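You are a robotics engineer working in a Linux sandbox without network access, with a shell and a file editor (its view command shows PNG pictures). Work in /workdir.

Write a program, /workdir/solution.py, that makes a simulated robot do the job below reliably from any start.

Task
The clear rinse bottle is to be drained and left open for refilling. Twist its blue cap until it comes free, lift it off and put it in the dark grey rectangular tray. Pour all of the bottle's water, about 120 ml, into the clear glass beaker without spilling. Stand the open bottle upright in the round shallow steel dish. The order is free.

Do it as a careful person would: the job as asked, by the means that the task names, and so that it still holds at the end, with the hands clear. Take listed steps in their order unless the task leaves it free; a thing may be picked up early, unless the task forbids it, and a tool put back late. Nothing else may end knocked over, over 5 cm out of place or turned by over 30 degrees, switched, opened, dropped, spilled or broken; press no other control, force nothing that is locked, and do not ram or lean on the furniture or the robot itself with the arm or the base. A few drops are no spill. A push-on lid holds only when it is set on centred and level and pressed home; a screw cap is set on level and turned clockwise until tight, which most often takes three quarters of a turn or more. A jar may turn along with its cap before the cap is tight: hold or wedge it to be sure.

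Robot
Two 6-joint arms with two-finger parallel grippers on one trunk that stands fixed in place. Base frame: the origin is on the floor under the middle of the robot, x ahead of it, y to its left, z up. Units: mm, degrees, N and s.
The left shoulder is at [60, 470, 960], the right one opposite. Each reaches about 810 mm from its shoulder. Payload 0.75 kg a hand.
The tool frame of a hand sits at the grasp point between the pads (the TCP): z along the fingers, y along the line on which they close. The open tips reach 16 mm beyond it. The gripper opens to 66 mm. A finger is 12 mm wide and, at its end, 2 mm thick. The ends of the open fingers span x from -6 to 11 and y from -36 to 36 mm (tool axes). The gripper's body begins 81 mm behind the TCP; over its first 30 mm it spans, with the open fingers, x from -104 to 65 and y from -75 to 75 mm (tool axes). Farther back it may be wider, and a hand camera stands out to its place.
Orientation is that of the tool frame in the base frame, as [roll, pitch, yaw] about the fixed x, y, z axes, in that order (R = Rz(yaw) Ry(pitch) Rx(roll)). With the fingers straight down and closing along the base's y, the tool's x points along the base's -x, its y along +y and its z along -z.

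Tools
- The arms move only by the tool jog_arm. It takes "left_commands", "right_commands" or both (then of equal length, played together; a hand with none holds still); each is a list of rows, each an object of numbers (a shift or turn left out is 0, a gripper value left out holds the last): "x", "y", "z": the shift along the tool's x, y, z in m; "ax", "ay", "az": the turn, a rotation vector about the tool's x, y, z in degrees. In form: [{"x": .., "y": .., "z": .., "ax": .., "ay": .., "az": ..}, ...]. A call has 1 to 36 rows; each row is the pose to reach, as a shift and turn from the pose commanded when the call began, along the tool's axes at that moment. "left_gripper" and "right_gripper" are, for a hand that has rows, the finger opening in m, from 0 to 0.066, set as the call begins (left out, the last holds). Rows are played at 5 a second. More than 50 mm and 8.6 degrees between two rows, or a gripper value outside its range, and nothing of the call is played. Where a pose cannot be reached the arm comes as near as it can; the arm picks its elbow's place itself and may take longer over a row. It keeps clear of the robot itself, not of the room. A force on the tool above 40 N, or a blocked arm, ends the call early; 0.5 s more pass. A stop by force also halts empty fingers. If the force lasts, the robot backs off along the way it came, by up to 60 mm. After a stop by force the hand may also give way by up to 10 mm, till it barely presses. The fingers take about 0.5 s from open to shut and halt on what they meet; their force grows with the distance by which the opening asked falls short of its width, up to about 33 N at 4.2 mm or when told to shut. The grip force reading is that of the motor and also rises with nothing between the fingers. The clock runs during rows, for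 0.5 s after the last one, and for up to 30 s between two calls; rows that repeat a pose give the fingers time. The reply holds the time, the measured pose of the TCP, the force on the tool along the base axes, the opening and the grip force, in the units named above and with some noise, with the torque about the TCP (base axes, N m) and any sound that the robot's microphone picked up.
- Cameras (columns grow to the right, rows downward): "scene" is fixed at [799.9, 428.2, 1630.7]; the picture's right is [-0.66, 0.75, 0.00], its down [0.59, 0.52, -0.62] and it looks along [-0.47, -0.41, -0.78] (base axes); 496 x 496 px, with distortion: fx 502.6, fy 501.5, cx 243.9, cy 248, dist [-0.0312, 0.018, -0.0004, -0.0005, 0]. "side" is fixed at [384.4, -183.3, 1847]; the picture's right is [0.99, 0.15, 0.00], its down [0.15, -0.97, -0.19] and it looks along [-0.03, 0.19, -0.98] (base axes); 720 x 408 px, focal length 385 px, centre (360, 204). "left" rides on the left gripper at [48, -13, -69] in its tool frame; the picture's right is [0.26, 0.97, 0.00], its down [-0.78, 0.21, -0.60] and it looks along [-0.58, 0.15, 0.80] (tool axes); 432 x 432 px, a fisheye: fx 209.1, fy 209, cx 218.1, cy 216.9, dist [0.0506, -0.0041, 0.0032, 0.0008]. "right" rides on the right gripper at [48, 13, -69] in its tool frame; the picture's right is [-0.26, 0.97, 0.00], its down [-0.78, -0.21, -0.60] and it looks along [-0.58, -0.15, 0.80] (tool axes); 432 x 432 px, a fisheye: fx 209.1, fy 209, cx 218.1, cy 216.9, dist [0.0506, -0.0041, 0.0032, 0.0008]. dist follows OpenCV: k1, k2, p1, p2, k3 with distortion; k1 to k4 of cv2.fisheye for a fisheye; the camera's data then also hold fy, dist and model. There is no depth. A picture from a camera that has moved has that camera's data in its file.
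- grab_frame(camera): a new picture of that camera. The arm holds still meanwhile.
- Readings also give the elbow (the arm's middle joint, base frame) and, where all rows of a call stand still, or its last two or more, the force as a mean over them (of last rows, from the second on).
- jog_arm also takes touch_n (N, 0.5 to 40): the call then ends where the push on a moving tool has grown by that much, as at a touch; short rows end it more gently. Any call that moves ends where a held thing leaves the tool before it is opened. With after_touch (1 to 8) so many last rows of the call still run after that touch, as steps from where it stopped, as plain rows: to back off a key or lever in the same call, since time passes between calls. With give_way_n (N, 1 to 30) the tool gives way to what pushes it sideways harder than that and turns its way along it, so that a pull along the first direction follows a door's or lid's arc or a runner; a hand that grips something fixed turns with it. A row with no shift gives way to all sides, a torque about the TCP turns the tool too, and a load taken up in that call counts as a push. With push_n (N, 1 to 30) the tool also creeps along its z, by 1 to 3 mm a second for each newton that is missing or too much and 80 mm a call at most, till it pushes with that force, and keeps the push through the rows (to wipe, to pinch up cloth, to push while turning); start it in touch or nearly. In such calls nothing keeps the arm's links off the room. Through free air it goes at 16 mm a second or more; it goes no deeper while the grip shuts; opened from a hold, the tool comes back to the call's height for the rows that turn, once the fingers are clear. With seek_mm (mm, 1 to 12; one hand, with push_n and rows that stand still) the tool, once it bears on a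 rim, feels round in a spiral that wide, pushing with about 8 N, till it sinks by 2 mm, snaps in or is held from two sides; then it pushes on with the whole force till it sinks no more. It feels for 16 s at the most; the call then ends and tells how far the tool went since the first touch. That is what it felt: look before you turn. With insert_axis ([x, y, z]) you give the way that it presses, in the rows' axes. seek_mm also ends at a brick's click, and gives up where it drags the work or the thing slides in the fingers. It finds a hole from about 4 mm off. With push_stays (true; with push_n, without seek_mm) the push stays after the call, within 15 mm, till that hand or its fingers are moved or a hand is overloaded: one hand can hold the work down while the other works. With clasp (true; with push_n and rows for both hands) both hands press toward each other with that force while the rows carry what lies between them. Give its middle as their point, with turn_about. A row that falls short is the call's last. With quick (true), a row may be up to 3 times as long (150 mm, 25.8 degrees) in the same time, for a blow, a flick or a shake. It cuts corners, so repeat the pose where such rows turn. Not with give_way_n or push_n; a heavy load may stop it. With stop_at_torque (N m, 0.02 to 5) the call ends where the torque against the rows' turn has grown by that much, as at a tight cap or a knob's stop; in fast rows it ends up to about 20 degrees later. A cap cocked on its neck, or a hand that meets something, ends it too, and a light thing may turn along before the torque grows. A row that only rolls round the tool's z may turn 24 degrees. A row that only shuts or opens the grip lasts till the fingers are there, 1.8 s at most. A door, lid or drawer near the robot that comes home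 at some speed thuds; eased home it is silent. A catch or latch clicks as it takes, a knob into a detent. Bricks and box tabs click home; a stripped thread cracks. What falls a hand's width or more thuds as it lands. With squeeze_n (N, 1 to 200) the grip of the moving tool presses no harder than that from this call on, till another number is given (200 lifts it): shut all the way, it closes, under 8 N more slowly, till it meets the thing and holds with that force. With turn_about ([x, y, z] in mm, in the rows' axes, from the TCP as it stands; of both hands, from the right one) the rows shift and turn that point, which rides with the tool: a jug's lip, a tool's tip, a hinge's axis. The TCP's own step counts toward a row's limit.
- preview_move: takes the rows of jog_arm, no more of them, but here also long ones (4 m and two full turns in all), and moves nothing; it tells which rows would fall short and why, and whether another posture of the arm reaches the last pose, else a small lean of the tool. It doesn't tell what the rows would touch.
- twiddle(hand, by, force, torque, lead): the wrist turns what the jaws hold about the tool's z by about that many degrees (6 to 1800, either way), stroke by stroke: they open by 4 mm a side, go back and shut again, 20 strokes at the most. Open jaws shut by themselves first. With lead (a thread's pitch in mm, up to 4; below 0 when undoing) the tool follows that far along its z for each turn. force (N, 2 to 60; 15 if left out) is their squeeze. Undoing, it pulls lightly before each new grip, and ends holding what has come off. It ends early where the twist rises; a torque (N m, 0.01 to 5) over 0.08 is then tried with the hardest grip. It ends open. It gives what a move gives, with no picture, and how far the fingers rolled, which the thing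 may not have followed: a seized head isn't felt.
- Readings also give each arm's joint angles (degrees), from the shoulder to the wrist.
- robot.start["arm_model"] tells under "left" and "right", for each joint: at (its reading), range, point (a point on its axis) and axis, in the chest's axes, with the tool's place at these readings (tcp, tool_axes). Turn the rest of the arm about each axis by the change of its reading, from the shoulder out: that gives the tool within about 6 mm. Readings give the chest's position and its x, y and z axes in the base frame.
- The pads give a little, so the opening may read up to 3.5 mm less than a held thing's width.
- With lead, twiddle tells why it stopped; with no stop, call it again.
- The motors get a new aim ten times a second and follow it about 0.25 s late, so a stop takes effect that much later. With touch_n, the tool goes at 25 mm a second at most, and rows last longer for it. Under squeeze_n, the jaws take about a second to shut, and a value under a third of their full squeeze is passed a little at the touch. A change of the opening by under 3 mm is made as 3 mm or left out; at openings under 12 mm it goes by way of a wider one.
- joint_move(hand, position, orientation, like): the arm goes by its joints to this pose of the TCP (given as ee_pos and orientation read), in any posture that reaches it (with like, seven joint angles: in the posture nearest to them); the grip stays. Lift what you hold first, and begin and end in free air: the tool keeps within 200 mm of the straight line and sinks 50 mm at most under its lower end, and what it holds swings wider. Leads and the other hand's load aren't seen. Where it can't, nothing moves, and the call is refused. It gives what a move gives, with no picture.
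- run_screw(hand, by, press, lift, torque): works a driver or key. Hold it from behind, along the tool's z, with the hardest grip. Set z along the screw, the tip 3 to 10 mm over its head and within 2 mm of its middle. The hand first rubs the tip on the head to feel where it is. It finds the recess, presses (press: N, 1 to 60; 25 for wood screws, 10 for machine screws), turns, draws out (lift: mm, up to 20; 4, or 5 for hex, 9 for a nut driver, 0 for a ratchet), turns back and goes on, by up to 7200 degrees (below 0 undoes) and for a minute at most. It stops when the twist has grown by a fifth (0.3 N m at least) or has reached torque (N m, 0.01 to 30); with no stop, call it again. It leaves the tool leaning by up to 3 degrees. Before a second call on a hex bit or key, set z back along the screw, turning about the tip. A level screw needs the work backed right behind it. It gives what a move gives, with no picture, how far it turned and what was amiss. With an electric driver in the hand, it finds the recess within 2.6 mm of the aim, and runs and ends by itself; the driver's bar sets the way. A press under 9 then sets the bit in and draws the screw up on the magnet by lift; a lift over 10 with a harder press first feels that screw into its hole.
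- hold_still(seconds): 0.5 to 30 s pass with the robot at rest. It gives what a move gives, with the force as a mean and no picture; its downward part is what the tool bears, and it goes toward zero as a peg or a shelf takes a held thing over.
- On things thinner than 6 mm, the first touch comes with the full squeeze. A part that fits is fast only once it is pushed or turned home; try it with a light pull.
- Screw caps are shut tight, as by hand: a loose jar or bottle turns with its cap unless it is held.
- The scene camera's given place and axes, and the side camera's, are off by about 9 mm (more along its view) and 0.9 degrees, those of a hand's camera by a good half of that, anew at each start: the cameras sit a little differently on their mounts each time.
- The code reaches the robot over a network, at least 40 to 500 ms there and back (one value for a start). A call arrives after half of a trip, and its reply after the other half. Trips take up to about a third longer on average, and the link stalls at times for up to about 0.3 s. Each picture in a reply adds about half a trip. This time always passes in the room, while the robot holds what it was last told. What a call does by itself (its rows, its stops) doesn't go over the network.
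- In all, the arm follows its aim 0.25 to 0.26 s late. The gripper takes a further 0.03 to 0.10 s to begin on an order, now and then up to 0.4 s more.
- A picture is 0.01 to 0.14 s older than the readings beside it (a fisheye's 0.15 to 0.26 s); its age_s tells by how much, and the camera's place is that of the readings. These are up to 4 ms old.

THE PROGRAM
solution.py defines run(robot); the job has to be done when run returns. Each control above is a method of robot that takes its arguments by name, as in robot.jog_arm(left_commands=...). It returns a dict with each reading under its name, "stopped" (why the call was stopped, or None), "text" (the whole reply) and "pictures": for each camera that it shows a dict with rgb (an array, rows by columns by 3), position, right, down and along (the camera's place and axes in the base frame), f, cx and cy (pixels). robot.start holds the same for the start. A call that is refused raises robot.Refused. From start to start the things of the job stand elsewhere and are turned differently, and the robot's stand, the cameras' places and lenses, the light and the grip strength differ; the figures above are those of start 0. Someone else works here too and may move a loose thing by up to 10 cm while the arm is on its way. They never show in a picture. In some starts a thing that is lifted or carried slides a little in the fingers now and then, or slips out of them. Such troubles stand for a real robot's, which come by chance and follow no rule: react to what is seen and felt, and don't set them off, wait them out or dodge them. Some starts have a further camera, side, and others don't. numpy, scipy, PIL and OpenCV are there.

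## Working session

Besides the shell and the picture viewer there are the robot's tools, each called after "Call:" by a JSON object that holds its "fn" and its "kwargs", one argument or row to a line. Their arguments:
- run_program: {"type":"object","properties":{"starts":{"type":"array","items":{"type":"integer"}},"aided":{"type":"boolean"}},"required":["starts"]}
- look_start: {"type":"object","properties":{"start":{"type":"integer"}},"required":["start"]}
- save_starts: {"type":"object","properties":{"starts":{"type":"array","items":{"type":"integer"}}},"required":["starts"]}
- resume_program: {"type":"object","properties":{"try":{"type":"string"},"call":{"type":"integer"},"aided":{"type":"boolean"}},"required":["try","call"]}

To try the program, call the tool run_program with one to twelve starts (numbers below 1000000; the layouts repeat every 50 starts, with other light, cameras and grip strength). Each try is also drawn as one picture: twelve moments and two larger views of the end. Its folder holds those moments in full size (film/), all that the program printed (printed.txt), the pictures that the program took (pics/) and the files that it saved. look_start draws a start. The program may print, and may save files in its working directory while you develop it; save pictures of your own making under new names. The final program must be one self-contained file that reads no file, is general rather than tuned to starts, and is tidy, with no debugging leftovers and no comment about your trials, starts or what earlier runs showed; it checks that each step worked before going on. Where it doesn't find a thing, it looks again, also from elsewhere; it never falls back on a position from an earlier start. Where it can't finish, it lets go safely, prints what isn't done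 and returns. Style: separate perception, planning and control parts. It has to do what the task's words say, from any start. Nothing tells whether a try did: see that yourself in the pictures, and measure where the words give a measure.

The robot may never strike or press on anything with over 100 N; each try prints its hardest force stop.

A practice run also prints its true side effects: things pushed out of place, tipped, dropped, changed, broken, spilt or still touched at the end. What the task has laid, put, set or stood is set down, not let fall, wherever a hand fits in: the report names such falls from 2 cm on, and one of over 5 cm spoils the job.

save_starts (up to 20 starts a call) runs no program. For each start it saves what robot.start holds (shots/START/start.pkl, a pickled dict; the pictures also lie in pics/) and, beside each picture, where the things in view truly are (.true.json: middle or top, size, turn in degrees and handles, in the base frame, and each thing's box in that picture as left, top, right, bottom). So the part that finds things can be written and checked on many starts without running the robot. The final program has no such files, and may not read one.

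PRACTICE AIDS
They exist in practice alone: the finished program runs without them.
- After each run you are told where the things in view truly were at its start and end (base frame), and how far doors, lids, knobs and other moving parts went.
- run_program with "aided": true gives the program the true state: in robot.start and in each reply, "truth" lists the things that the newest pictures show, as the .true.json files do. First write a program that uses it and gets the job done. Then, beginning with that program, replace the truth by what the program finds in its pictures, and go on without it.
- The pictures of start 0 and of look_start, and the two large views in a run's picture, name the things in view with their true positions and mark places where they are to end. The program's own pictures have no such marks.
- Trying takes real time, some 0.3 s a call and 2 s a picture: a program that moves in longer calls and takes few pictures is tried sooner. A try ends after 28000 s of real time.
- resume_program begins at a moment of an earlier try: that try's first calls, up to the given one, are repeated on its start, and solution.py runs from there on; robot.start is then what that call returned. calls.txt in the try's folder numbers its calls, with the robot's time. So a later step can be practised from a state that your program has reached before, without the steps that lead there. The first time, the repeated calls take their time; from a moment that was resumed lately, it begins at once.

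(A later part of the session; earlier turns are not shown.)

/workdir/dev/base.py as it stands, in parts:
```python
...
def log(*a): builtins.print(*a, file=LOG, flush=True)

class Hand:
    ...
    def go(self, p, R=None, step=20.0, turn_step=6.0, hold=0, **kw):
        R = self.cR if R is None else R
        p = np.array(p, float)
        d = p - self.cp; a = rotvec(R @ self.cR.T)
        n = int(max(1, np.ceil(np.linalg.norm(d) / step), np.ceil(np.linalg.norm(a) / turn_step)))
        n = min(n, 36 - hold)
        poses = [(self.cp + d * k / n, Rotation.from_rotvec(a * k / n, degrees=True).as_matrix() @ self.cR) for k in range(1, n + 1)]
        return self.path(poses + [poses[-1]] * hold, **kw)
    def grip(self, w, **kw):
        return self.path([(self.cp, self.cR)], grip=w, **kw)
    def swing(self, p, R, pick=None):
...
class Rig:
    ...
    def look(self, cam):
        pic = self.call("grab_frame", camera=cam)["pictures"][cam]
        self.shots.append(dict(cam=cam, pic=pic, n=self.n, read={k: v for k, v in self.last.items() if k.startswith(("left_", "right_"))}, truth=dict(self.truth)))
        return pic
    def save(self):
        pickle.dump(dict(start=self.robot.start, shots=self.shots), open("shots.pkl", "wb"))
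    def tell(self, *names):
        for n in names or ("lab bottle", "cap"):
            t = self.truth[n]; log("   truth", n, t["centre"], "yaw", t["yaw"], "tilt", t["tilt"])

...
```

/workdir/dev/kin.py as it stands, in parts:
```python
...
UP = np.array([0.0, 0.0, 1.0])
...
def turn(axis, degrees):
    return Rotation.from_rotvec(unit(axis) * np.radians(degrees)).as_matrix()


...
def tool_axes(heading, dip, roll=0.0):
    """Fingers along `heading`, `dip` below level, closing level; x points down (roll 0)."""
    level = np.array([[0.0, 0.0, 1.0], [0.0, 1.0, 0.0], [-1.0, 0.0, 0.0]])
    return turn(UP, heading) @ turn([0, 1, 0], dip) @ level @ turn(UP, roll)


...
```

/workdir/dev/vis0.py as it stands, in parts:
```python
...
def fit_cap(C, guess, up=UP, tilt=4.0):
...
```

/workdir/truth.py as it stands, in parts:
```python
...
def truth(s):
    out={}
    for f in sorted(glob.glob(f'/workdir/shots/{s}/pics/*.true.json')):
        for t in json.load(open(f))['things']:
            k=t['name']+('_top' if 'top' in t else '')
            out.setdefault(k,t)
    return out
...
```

View /workdir/view/a.png

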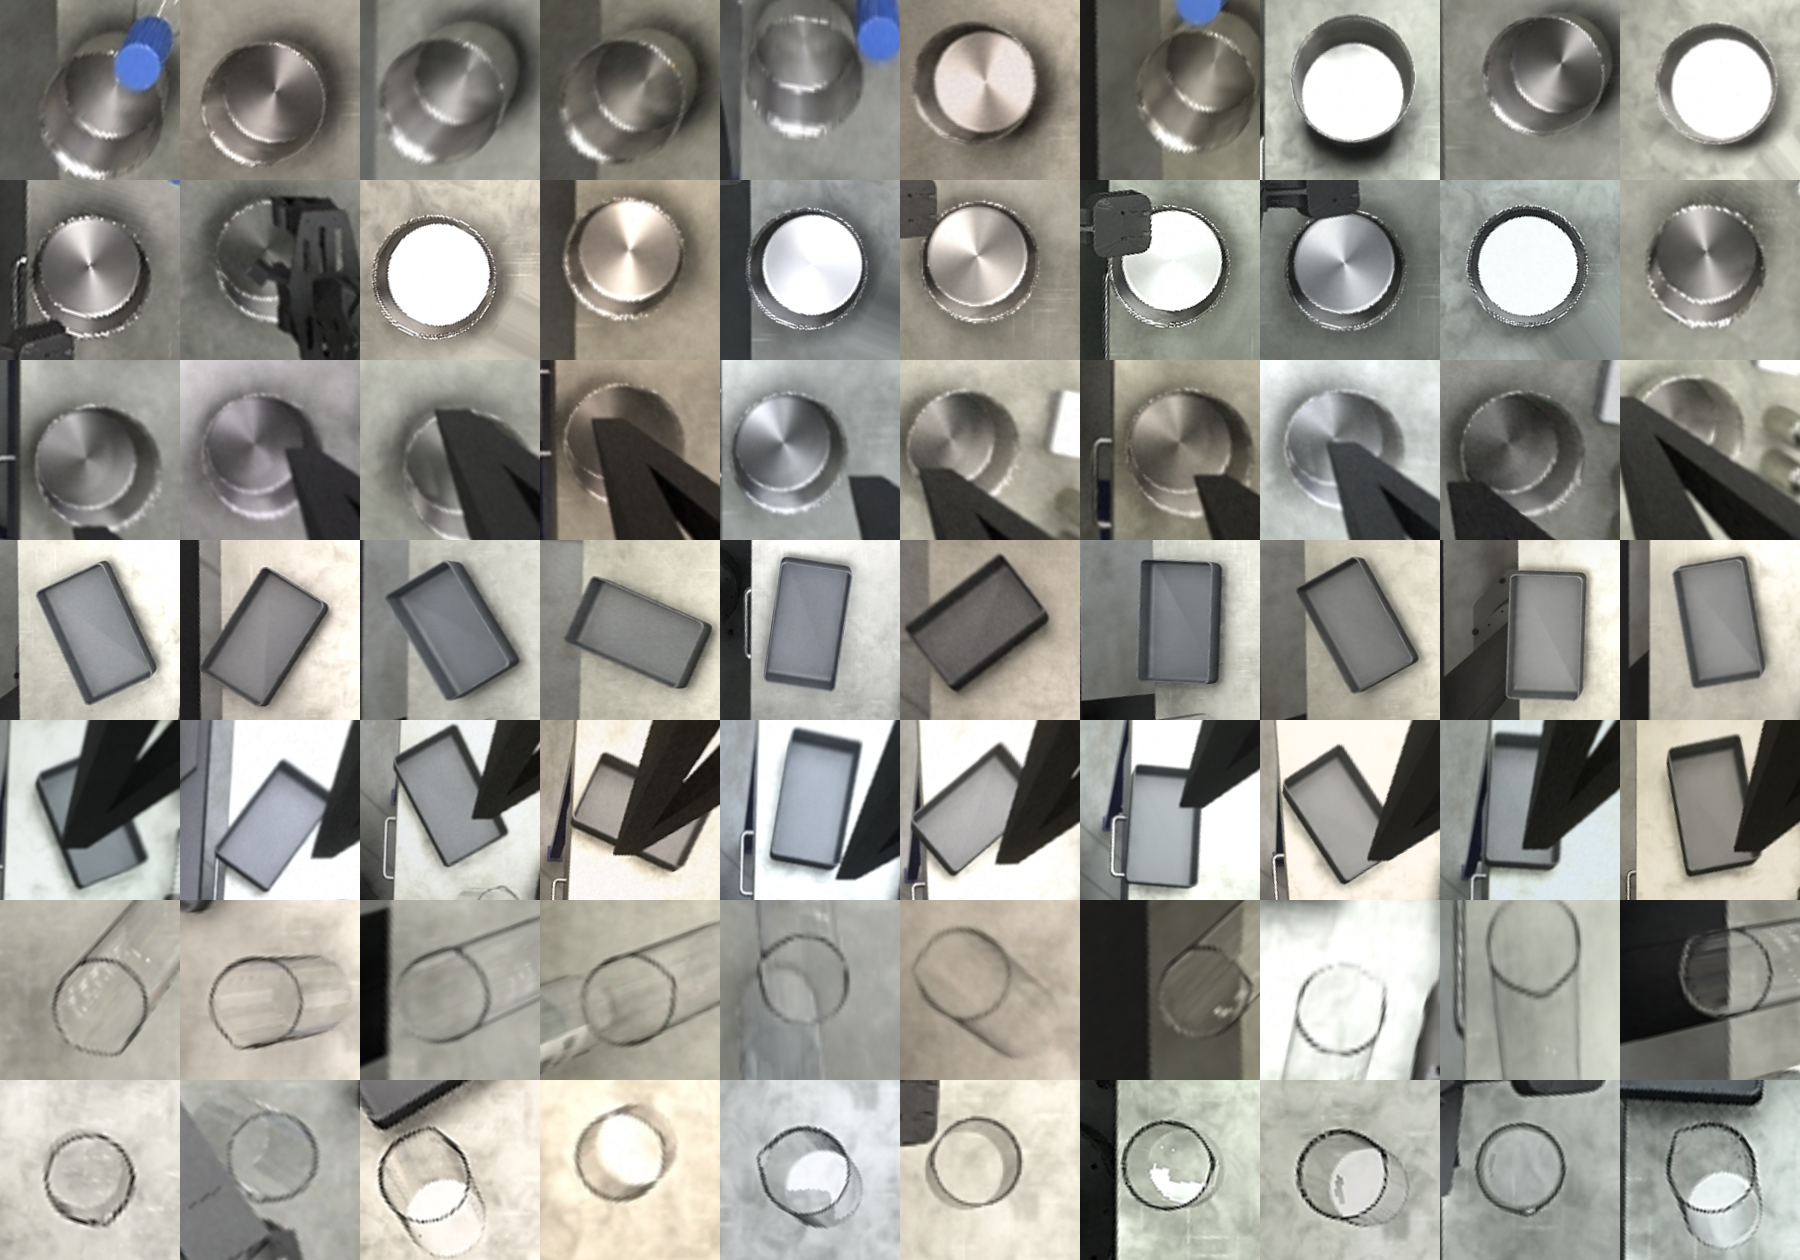

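```bash
cd /workdir && cat > dev/e4.py <<'EOF'

def run(robot):
    g = Rig(robot); L, Rr = g.left, g.right
    g.view(L); g.view(Rr)
    b = np.array(g.truth["cap"]["centre"])
    hd = np.degrees(np.arctan2(b[1]-470, b[0]-60))
    R = tool_axes(hd, 10); z = R[:, 2]
    # how low can the empty hand go
    p = np.array([400., 100, 900]); L.swing(p + UP*100, tool_axes(-47, 10)); L.to(p, tool_axes(-47, 10))
    Rr.swing([480., 40, 930], tool_axes(110, 45, 0)); g.view(Rr)
    L.go(p - UP*95, step=3, touch_n=6); log("TOUCH", L.p); g.view(Rr)
    L.to(p + UP*80, L.R)
    Rr.swing(b + np.array([-20, -150, 110.]), tool_axes(80, 55, 0))
    L.to(b - z*70, R)
    x, q, t = fit_cap(g.view(L), b); b = x[:3]; log("cap", x, q)
    L.to(b - z*20, R)
    L.to(b + z*30, R, step=8)
    L.grip(0, squeeze_n=6); log("WIDTH", L.width); L.grip(66, squeeze_n=200)
    L.to(L.p - UP*48, R, step=4, tries=0); g.tell()
    L.grip(0); L.grip(0); log("WIDTH body", L.width); g.tell()
    # twist on the table
    Rt = tool_axes(hd + 180, 90)
    c = np.array(g.truth["cap"]["centre"])
    Rr.swing(c + UP*70, Rt)
    for h in (60, 40):
        Rr.to(c + UP*h, Rt)
        x, q, t = fit_cap(g.view(Rr), c); c = x[:3]; log("cap", x, q)
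    Rr.to(c + UP*6 - Rt[:, 0]*3, Rt, step=6); g.view(Rr); g.look("scene")
    base = Rr.p
    def roll(a): return turn(UP, a) @ Rt
    for k in range(8):
        Rr.go(Rr.cp, roll(-45), turn_step=15)
        Rr.grip(0); log("WIDTH cap", Rr.width)
        r = Rr.go(Rr.cp, roll(45), turn_step=6, hold=1); log("  left", g.last["left_wrist_torque"], g.last["left_contact_force"], L.width)
        g.view(Rr); g.tell()
        Rr.grip(60)
    g.save()
EOF
cat dev/kin.py dev/cam.py dev/edge.py dev/vis0.py dev/base.py dev/e4.py > solution.py
cat > lg.sh <<'EOF'
grep -v "  err\|grab_frame\|^left_\|^right_\|^chest\|  miss\|swing err" runs/$1*/log.txt | sed 's/jog_arm//; s/  */ /g' | cut -c1-${2:-200}
EOF
```

```text
(no output)
```

Call:
{"fn": "run_program", "kwargs": {
  "starts": [5],
  "aided": true
}}

```text
start 5: the program ran to its end; ended at 123 s after 78 calls; force stops 0; side effects: water jug is still touched; picture: runs/007_start5/film.png
truly, at the start (base frame, mm): lab bottle middle [374.0, -30.0, 848.0], turned 144.0 degrees; cap middle [374.0, -30.0, 909.0], turned 144.0 degrees; cap tray top [327.0, -394.0, 784.0], turned 84.0 degrees; lab beaker middle [429.0, -159.0, 827.0], turned 46.0 degrees; nut dish top [463.0, 280.0, 794.0], turned -2.0 degrees; cap tray middle [327.0, -394.0, 792.0], turned 84.0 degrees; steel parts dish middle [463.0, 280.0, 801.0], turned -2.0 degrees; nut driver middle [580.0, -300.0, 795.0], turned -82.0 degrees; felt wiping block middle [590.0, 190.0, 789.0], turned -80.0 degrees
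truly, at the end (base frame, mm): lab bottle middle [379.0, -30.0, 848.0], turned 145.0 degrees; cap middle [379.0, -30.0, 914.0], turned 119.0 degrees; cap tray top [327.0, -394.0, 784.0], turned 84.0 degrees; lab beaker middle [429.0, -159.0, 827.0], turned 46.0 degrees; nut dish top [463.0, 280.0, 794.0], turned -2.0 degrees; index card middle [610.0, -80.0, 781.0], turned -87.0 degrees; felt wiping block middle [590.0, 190.0, 789.0], turned -80.0 degrees; right bench drawer middle [429.0, -300.0, 673.0], slid to 0.0 (shut 0.0, open 340.0); steel parts dish middle [463.0, 280.0, 801.0], turned -2.0 degrees; nut driver middle [580.0, -300.0, 795.0], turned -82.0 degrees; cap tray middle [327.0, -394.0, 792.0], turned 84.0 degrees; rubber stamp middle [780.0, -140.0, 819.0], turned -90.0 degrees; suspension bush middle [600.0, 310.0, 800.0], turned -90.0 degrees; marking paint tin middle [780.0, 70.0, 796.0], turned -90.0 degrees; torch middle [710.0, -300.0, 802.0], turned -96.0 degrees
truly, parts that move: left bench drawer slides from 0 (shut) to 340 (open) mm: 0 at the start, 0 to 0 on the way, 0 at the end; parts scale tare button slides from 0 (shut) to 2 (open) mm: -0 at the start, -0 to -0 on the way, -0 at the end; right bench drawer slides from 0 (shut) to 340 (open) mm: 0 at the start, 0 to 0 on the way, 0 at the end
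```

```bash
cd /workdir && bash lg.sh 007; ls runs/007*/pics | grep png | tr '\n' ' '
```

```text
mount [ 6.2 1.3 -2.9 -0.5 -0.1 0.1] 0.66506696
mount [ 1.9 -0.1 3. 0. 0.4 0.3] 0.7537066
3 joint_move 9.3 l p[399.3, 98.1, 980.6] F[10.0, -10.9, -6.0] T[0.3, 0.27, -0.06] w66.0 g0.1 
4 11.3 l p[400.8, 99.6, 901.6] F[-5.7, 6.3, 8.7] T[0.36, 0.19, -0.07] w66.0 g0.1 
5 12.5 l p[400.6, 99.9, 901.4] F[0.6, -1.1, 5.3] T[-0.14, -0.12, 0.07] w66.0 g0.0 
6 13.7 l p[400.1, 100.6, 898.6] F[3.5, -1.1, 7.8] T[0.34, 0.27, -0.04] w66.0 g0.1 
no ik [480. 40. 930.]
8 15.4 l p[398.6, 102.0, 881.9] F[1.3, -0.7, -7.7] T[-0.27, -0.28, -0.07] w66.0 g0.1 ["stopped in row 5 (left hand): the force on the tool changed by as much as was asked; the commanded pose now lies 
TOUCH [398.6 102. 881.9]
10 17.8 l p[398.7, 98.5, 990.0] F[0.9, 0.1, -11.8] T[-0.32, -0.26, -0.04] w66.0 g0.0 
11 19.0 l p[399.9, 100.1, 990.3] F[2.7, -4.8, 4.7] T[0.26, 0.31, 0.04] w66.0 g0.0 
12 20.2 l p[399.5, 100.4, 988.4] F[1.0, -2.2, 7.6] T[0.25, 0.3, 0.03] w66.0 g0.1 
13 joint_move 22.4 r p[354.6, -178.9, 1004.7] F[13.4, 9.7, 0.8] T[-0.19, 0.17, 0.15] w66.0 g0.0 
14 24.8 l p[335.2, 28.6, 921.8] F[-4.6, 9.1, 7.1] T[0.34, 0.23, 0.05] w66.0 g0.0 
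15 26.0 l p[336.6, 27.6, 922.6] F[-5.2, 11.6, 4.3] T[-0.27, -0.25, -0.1] w66.0 g0.0 
16 27.2 l p[337.4, 27.8, 920.9] F[-5.5, 8.1, 4.2] T[-0.29, -0.3, -0.08] w66.0 g0.1 
cap [379.5 -5.5 903.5 2.9 -3.8] 0.44642857142857145
18 28.8 l p[368.7, 11.0, 907.2] F[-8.2, 9.8, 5.3] T[-0.33, -0.18, 0.05] w66.0 g0.1 
19 31.0 l p[393.3, -31.0, 897.5] F[-6.7, 12.0, 6.4] T[-0.29, -0.19, -0.02] w66.0 g0.1 
20 32.2 l p[395.5, -30.6, 897.2] F[-7.3, 12.1, 5.9] T[-0.21, -0.17, -0.09] w66.0 g0.0 
21 34.6 l p[396.4, -30.8, 897.6] F[-6.0, 9.6, 5.4] T[-0.27, -0.27, -0.09] w42.1 g8.1 
WIDTH 42.1
22 35.6 l p[396.4, -31.0, 897.7] F[-6.7, 8.6, 5.8] T[-0.03, 0.07, 0.08] w66.0 g0.0 
23 38.8 l p[397.2, -31.1, 850.5] F[-7.5, 8.5, 9.0] T[0.35, 0.25, 0.03] w66.0 g0.1 
 truth lab bottle [375.0, -30.0, 848.0] yaw 144.0 tilt 0
 truth cap [375.0, -30.0, 909.0] yaw 144.0 tilt 0
24 40.3 l p[397.7, -31.1, 850.5] F[-6.6, 8.5, 7.4] T[-0.03, -0.13, 0.05] w65.3 g32.7 
25 41.1 l p[397.8, -30.7, 850.6] F[-5.3, 7.9, 6.9] T[-0.06, -0.14, -0.08] w65.3 g33.5 
WIDTH body 65.3
 truth lab bottle [376.0, -30.0, 848.0] yaw 145.0 tilt 0
 truth cap [376.0, -29.0, 909.0] yaw 145.0 tilt 0
26 joint_move 43.2 r p[375.9, -31.0, 972.4] F[-16.9, -23.1, -6.9] T[0.3, -0.08, -0.04] w66.0 g0.1 
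27 44.4 r p[376.1, -29.4, 967.8] F[11.8, 15.0, 4.7] T[-0.21, 0.3, -0.01] w66.0 g0.0 
28 45.6 r p[375.0, -28.5, 958.8] F[17.9, 24.7, 4.0] T[-0.3, 0.06, 0.01] w66.0 g0.0 
29 46.8 r p[376.4, -28.9, 968.6] F[10.5, 14.8, 1.4] T[-0.25, 0.16, -0.03] w66.0 g0.0 
cap [379.2 -34.1 907.8 0.7 0.7] 1.0
31 48.1 r p[379.2, -33.4, 946.1] F[14.8, 20.8, 2.0] T[-0.2, 0.11, -0.04] w66.0 g0.0 
32 49.3 r p[379.5, -34.1, 948.0] F[12.0, 17.4, -0.6] T[-0.11, 0.0, 0.0] w66.0 g0.1 
cap [379.2 -34.2 907.6 1.1 0.7] 0.9838709677419355
34 51.5 r p[377.0, -31.6, 912.1] F[1.5, 1.4, 5.4] T[-0.33, 0.12, 0.09] w66.0 g0.0 
35 52.7 r p[376.6, -31.8, 908.3] F[-13.6, -17.9, -2.2] T[0.31, -0.05, -0.02] w66.0 g0.1 
36 53.9 r p[378.1, -32.7, 911.8] F[1.5, 4.3, -7.2] T[0.32, -0.12, -0.03] w66.0 g0.1 
39 55.6 r p[379.5, -31.3, 936.5] F[-16.6, -21.8, -6.1] T[0.14, -0.27, -0.02] w66.0 g0.1 
40 57.1 r p[379.2, -29.9, 936.9] F[-4.0, -5.6, 0.7] T[-0.11, 0.24, -0.06] w45.3 g33.2 
WIDTH cap 45.3
41 60.9 r p[377.2, -29.0, 937.0] F[-0.7, 4.6, 8.8] T[-0.13, 0.11, -0.13] w44.9 g31.7 
 left [0.29, 0.14, 0.02] [-0.4, 3.0, 4.3] 65.3
 truth lab bottle [380.0, -29.0, 848.0] yaw 145.0 tilt 1
 truth cap [380.0, -29.0, 910.0] yaw -146.0 tilt 1
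43 62.4 r p[377.1, -29.2, 937.1] F[-0.9, -1.0, -0.8] T[0.05, -0.18, -0.02] w59.8 g0.0 
44 64.2 r p[380.0, -31.3, 936.5] F[-13.3, -18.1, -4.6] T[0.21, -0.26, -0.01] w59.8 g0.2 
45 65.7 r p[380.0, -31.6, 936.6] F[1.7, 3.1, 7.3] T[-0.19, 0.38, -0.01] w45.3 g33.0 
WIDTH cap 45.3
46 69.5 r p[381.1, -30.9, 937.6] F[-3.4, -4.0, 3.2] T[0.06, 0.04, -0.09] w45.3 g32.8 
 left [0.24, -0.06, 0.0] [-0.1, 2.4, 4.7] 65.3
 truth lab bottle [379.0, -29.0, 848.0] yaw 145.0 tilt 0
 truth cap [379.0, -29.0, 910.0] yaw -57.0 tilt 0
48 71.2 r p[381.1, -31.0, 937.6] F[-0.4, -0.7, -0.7] T[0.02, -0.15, -0.03] w60.3 g0.2 
49 73.0 r p[380.8, -31.4, 935.6] F[-6.1, -10.3, -0.6] T[0.01, 0.11, 0.01] w60.3 g0.0 
50 74.5 r p[380.4, -31.2, 935.5] F[2.4, 3.5, 4.8] T[-0.13, 0.15, 0.09] w45.1 g33.5 
WIDTH cap 45.1
51 78.3 r p[381.1, -30.6, 936.6] F[-0.4, 0.5, 5.1] T[0.09, -0.06, -0.07] w44.9 g32.6 
 left [0.29, -0.02, 0.15] [-0.3, 2.6, 4.3] 65.3
 truth lab bottle [379.0, -29.0, 848.0] yaw 145.0 tilt 0
 truth cap [380.0, -29.0, 911.0] yaw 33.0 tilt 0
53 79.9 r p[381.0, -30.6, 936.6] F[-0.2, 0.8, -0.8] T[0.08, -0.21, -0.05] w59.8 g0.2 
54 81.7 r p[380.6, -30.9, 933.6] F[5.1, 10.2, 5.0] T[-0.15, 0.31, 0.02] w59.8 g0.0 
55 83.2 r p[380.5, -30.9, 933.5] F[-5.4, -6.7, 0.2] T[0.32, -0.08, -0.03] w45.3 g32.8 
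WIDTH cap 45.3
56 87.1 r p[380.4, -31.0, 934.6] F[1.3, 2.5, 5.1] T[0.16, -0.01, -0.11] w45.3 g32.9 
 left [0.25, 0.06, 0.13] [-0.5, 0.2, 3.8] 65.1
 truth lab bottle [379.0, -30.0, 848.0] yaw 145.0 tilt 1
 truth cap [379.0, -29.0, 913.0] yaw 121.0 tilt 1
58 88.2 r p[380.8, -31.2, 934.5] F[3.1, 3.8, 5.3] T[-0.19, 0.27, 0.0] w60.3 g0.2 
59 90.0 r p[380.3, -31.5, 934.9] F[-2.8, -4.1, 0.9] T[-0.26, 0.08, 0.01] w60.3 g0.1 
60 91.5 r p[380.1, -31.0, 934.9] F[-6.4, -7.7, 0.9] T[0.14, 0.07, -0.02] w45.3 g32.4 
WIDTH cap 45.3
61 95.3 r p[380.1, -30.8, 935.8] F[1.9, 3.2, 6.6] T[-0.21, 0.34, -0.07] w45.3 g32.9 
 left [0.07, -0.05, 0.0] [0.0, 1.0, 3.2] 65.1
 truth lab bottle [379.0, -30.0, 848.0] yaw 145.0 tilt 1
 truth cap [379.0, -29.0, 914.0] yaw -149.0 tilt 1
63 96.8 r p[380.1, -30.8, 935.8] F[1.0, 1.0, 0.1] T[0.01, -0.15, 0.0] w60.3 g0.1 
64 98.6 r p[380.2, -30.9, 934.5] F[-2.6, -4.5, 0.6] T[0.1, 0.03, 0.01] w60.3 g0.0 
65 100.1 r p[380.1, -30.8, 934.4] F[-1.9, -1.6, 2.5] T[0.13, 0.03, 0.06] w45.1 g32.6 
WIDTH cap 45.1
66 103.9 r p[380.1, -31.2, 935.0] F[-16.7, -20.8, -0.5] T[0.22, -0.21, 0.0] w45.1 g33.2 
 left [0.1, -0.06, 0.11] [0.6, 0.3, 3.7] 65.1
 truth lab bottle [379.0, -30.0, 848.0] yaw 145.0 tilt 0
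 truth cap [379.0, -30.0, 914.0] yaw -60.0 tilt 1
68 105.5 r p[380.1, -31.3, 934.9] F[0.6, 2.1, 0.8] T[0.04, -0.16, -0.02] w60.0 g0.0 
69 107.2 r p[380.2, -31.3, 934.9] F[-7.4, -7.9, 0.8] T[-0.05, 0.09, -0.01] w60.0 g0.0 
70 108.7 r p[380.5, -30.7, 934.7] F[12.9, 18.2, 12.1] T[-0.3, 0.3, 0.02] w45.3 g33.2 
WIDTH cap 45.3
71 112.5 r p[379.9, -30.9, 935.2] F[-8.4, -9.5, 0.2] T[0.16, 0.06, -0.02] w45.3 g32.4 
 left [0.09, -0.08, -0.03] [0.8, 0.4, 2.6] 65.1
 truth lab bottle [379.0, -30.0, 848.0] yaw 145.0 tilt 0
 truth cap [379.0, -30.0, 914.0] yaw 30.0 tilt 1
73 113.9 r p[379.9, -30.9, 935.1] F[1.0, 0.6, -0.5] T[0.09, -0.19, -0.01] w60.5 g0.0 
74 115.7 r p[380.0, -31.0, 935.2] F[2.2, 2.9, 4.1] T[-0.23, 0.26, 0.03] w60.5 g0.1 
75 117.2 r p[380.3, -31.2, 935.0] F[2.4, 4.2, 5.8] T[-0.1, 0.27, -0.03] w45.1 g32.7 
WIDTH cap 45.1
76 121.0 r p[380.3, -31.2, 935.6] F[-15.7, -20.5, 0.2] T[0.23, -0.14, -0.01] w45.1 g33.1 
 left [0.21, -0.04, 0.1] [-0.4, 0.2, 3.1] 65.1
 truth lab bottle [379.0, -30.0, 848.0] yaw 145.0 tilt 0
 truth cap [379.0, -30.0, 914.0] yaw 119.0 tilt 1
78 122.5 r p[380.3, -31.3, 935.7] F[-0.6, 0.5, -0.3] T[0.04, -0.18, 0.0] w60.0 g0.0 
000_left.png 000_right.png 000_scene.png 000_side.png 001_left.png 002_right.png 008_right.png 011_right.png 020_left.png 037_right.png 040_right.png 045_right.png 046_scene.png 051_right.png 057_right.png 063_right.png 070_right.png 076_right.png 082_right.png 088_right.png 094_right.png 
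```

```bash
cd /workdir; ls; ls dev runs; wc -l dev/*.py; cat dev/kin.py dev/cam.py dev/edge.py
```

```text
crops.py
dev
fing.pkl
fing.py
lg.sh
montage.py
ov.py
pics
runs
shots
show.py
solution.py
start0
t_cap.py
truth.py
view
dev:
base.py
cam.py
e1.py
e2.py
e3.py
e4.py
edge.py
kin.py
vis0.py

runs:
004_start5
005_start14
005_start21
005_start5
006_start5
007_start5
  124 dev/base.py
   42 dev/cam.py
   26 dev/e1.py
   32 dev/e2.py
   32 dev/e3.py
   37 dev/e4.py
   28 dev/edge.py
   89 dev/kin.py
   73 dev/vis0.py
  483 total
import numpy as np
from scipy.spatial.transform import Rotation

UP = np.array([0.0, 0.0, 1.0])


def unit(v):
    v = np.asarray(v, float)
    return v / np.linalg.norm(v)


def turn(axis, degrees):
    return Rotation.from_rotvec(unit(axis) * np.radians(degrees)).as_matrix()


def rotvec(R):
    return Rotation.from_matrix(R).as_rotvec(degrees=True)


def from_rpy(rpy):
    return Rotation.from_euler("xyz", rpy, degrees=True).as_matrix()


def to_rpy(R):
    return Rotation.from_matrix(R).as_euler("xyz", degrees=True)


def tool_axes(heading, dip, roll=0.0):
    """Fingers along `heading`, `dip` below level, closing level; x points down (roll 0)."""
    level = np.array([[0.0, 0.0, 1.0], [0.0, 1.0, 0.0], [-1.0, 0.0, 0.0]])
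    return turn(UP, heading) @ turn([0, 1, 0], dip) @ level @ turn(UP, roll)


def wrap(a):
    return (a + 180.0) % 360.0 - 180.0


class ArmModel:
    def __init__(self, model, chest):
        self.range = np.array(model["range"], float)
        at = np.array(model["at"], float)
        points = np.array(model["point"], float) + chest
        axes = np.array(model["axis"], float)
        tcp = np.array(model["tcp"], float) + chest
        tool = np.array(model["tool_axes"], float).T
        self.live = [i for i in range(len(at)) if np.linalg.norm(axes[i]) > 0.5]
        for i in self.live:
            R = turn(axes[i], -at[i])
            points[i + 1:] = (points[i + 1:] - points[i]) @ R.T + points[i]
            axes[i + 1:] = axes[i + 1:] @ R.T
            tcp = R @ (tcp - points[i]) + points[i]
            tool = R @ tool
        self.points, self.axes, self.tcp, self.tool = points, axes, tcp, tool
        self.shoulder = points[1]
        self.upper = points[3] - points[1]
        self.fore = np.linalg.norm(points[5] - points[3])
        self.hand = np.linalg.norm(tcp - points[5])
        self.sign = np.sign(axes[:, 2])

    def forward(self, q):
        """Elbow, wrist centre, TCP and tool axes at joint readings q."""
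        s = self.sign
        R = turn(UP, s[0] * q[0]) @ turn([0, 1, 0], q[1])
        elbow = self.shoulder + R @ self.upper
        R = R @ turn([0, 1, 0], q[3])
        wrist = elbow + R[:, 2] * self.fore
        R = R @ turn(UP, s[4] * q[4]) @ turn([0, 1, 0], q[5]) @ turn(UP, s[6] * q[6])
        return elbow, wrist, wrist + R[:, 2] * self.hand, R

    def inverse(self, p, R):
        """Both wrist postures (elbow up) that give the pose, joint limits aside."""
        s = self.sign
        w = p - R[:, 2] * self.hand - self.shoulder
        yaw = np.degrees(np.arctan2(w[1], w[0]))
        out, dist = np.hypot(w[0], w[1]), np.linalg.norm(w)
        a, b = np.linalg.norm(self.upper), self.fore
        if not abs(a - b) < dist < a + b:
            return []
        bend = np.degrees(np.arccos((dist ** 2 - a ** 2 - b ** 2) / (2 * a * b)))
        lift = np.degrees(np.arccos((dist ** 2 + a ** 2 - b ** 2) / (2 * a * dist)))
        crank = np.degrees(np.arctan2(self.upper[0], self.upper[2]))
        q1 = np.degrees(np.arctan2(out, w[2])) - lift - crank
        q3 = bend + crank
        W = (turn(UP, yaw) @ turn([0, 1, 0], q1 + q3)).T @ R
        q5 = np.degrees(np.arccos(np.clip(W[2, 2], -1, 1)))
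        q4 = np.degrees(np.arctan2(W[1, 2], W[0, 2]))
        q6 = np.degrees(np.arctan2(W[2, 1], -W[2, 0]))
        return [np.array([s[0] * yaw, q1, 0, q3, s[4] * wrap(q4 + k), g * q5, s[6] * wrap(q6 + k)])
                for g, k in ((1, 0), (-1, 180))]

class Camera:
    def __init__(self, pic):
        self.rgb = pic["rgb"]
        self.origin = np.array(pic["position"], float)
        u, _, vt = np.linalg.svd(np.array([pic["right"], pic["down"], pic["along"]], float).T)
        self.axes = u @ vt
        self.focal = np.array([pic["f"], pic.get("fy", pic["f"])], float)
        self.centre = np.array([pic["cx"], pic["cy"]], float) - 0.5
        self.dist = np.array(pic.get("dist", np.zeros(5)), float)
        self.fisheye = pic.get("model") == "fisheye"

    def pixels(self, c):
        """Pixels of points given in the camera's own axes."""
        k = self.dist
        if self.fisheye:
            r = np.maximum(np.hypot(c[..., 0], c[..., 1]), 1e-9)
            t = np.arctan2(r, c[..., 2])
            t2 = t * t
            xy = c[..., :2] * (t * (1 + t2 * (k[0] + t2 * (k[1] + t2 * (k[2] + t2 * k[3])))) / r)[..., None]
        else:
            xy = c[..., :2] / np.maximum(c[..., 2:], 1e-6)
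            x, y = xy[..., 0], xy[..., 1]
            r2 = np.minimum(x * x + y * y, 2.0)
            g = 1 + r2 * (k[0] + r2 * (k[1] + r2 * k[4]))
            xy = np.stack([x * g + 2 * k[2] * x * y + k[3] * (r2 + 2 * x * x),
                           y * g + k[2] * (r2 + 2 * y * y) + 2 * k[3] * x * y], -1)
        return xy * self.focal + self.centre

    def project(self, points):
        return self.pixels((np.asarray(points, float) - self.origin) @ self.axes)

    def rays(self, px):
        """Unit directions, in the base frame, of the rays through these pixels."""
        flat = np.asarray(px, float).reshape(-1, 1, 2)
        K = np.array([[self.focal[0], 0, self.centre[0]], [0, self.focal[1], self.centre[1]], [0, 0, 1]])
        if self.fisheye:
            xy = cv2.fisheye.undistortPoints(flat, K, self.dist[:4])
        else:
            xy = cv2.undistortPoints(flat, K, self.dist)
        d = np.c_[xy.reshape(-1, 2), np.ones(len(flat))] @ self.axes.T
        return (d / np.linalg.norm(d, axis=1, keepdims=True)).reshape(np.shape(px)[:-1] + (3,))

def sample(image, px):
    px = np.asarray(px, np.float32)
    flat = px.reshape(-1, px.shape[-2], 2) if px.ndim > 2 else px[None]
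    out = cv2.remap(image, flat[..., 0], flat[..., 1], cv2.INTER_LINEAR, borderMode=cv2.BORDER_REPLICATE)
    return out.reshape(px.shape[:-1] + image.shape[2:])


def normals_of(px):
    """Unit normals (to the left of the way, as seen in the picture) of a sampled curve."""
    t = np.gradient(px, axis=-2)
    t /= np.maximum(np.linalg.norm(t, axis=-1, keepdims=True), 1e-9)
    return np.stack([t[..., 1], -t[..., 0]], -1)


def snap(image, px, normal, reach, ridge=False):
    """Shift along each normal to the strongest rise (or dark line), and its strength."""
    s = np.arange(-reach - 2.0, reach + 2.01, 0.5)
    v = sample(image, px[:, None] + normal[:, None] * s[:, None])
    if ridge:
        e = np.minimum(v[:, 8:], v[:, :-8]) * 0.5 + (v[:, 8:] + v[:, :-8]) * 0.25 - v[:, 4:-4]
    else:
        e = v[:, 6:-2] - v[:, 2:-6]
    s = s[4:-4]
    k = np.argmax(e * (1 - 0.3 * (s / reach) ** 2), axis=1).clip(1, len(s) - 2)
    i = np.arange(len(px))
    a, b, c = e[i, k - 1], e[i, k], e[i, k + 1]
    return s[k] + 0.5 * np.clip(0.5 * (a - c) / np.minimum(a - 2 * b + c, -1e-6), -1, 1), b
```

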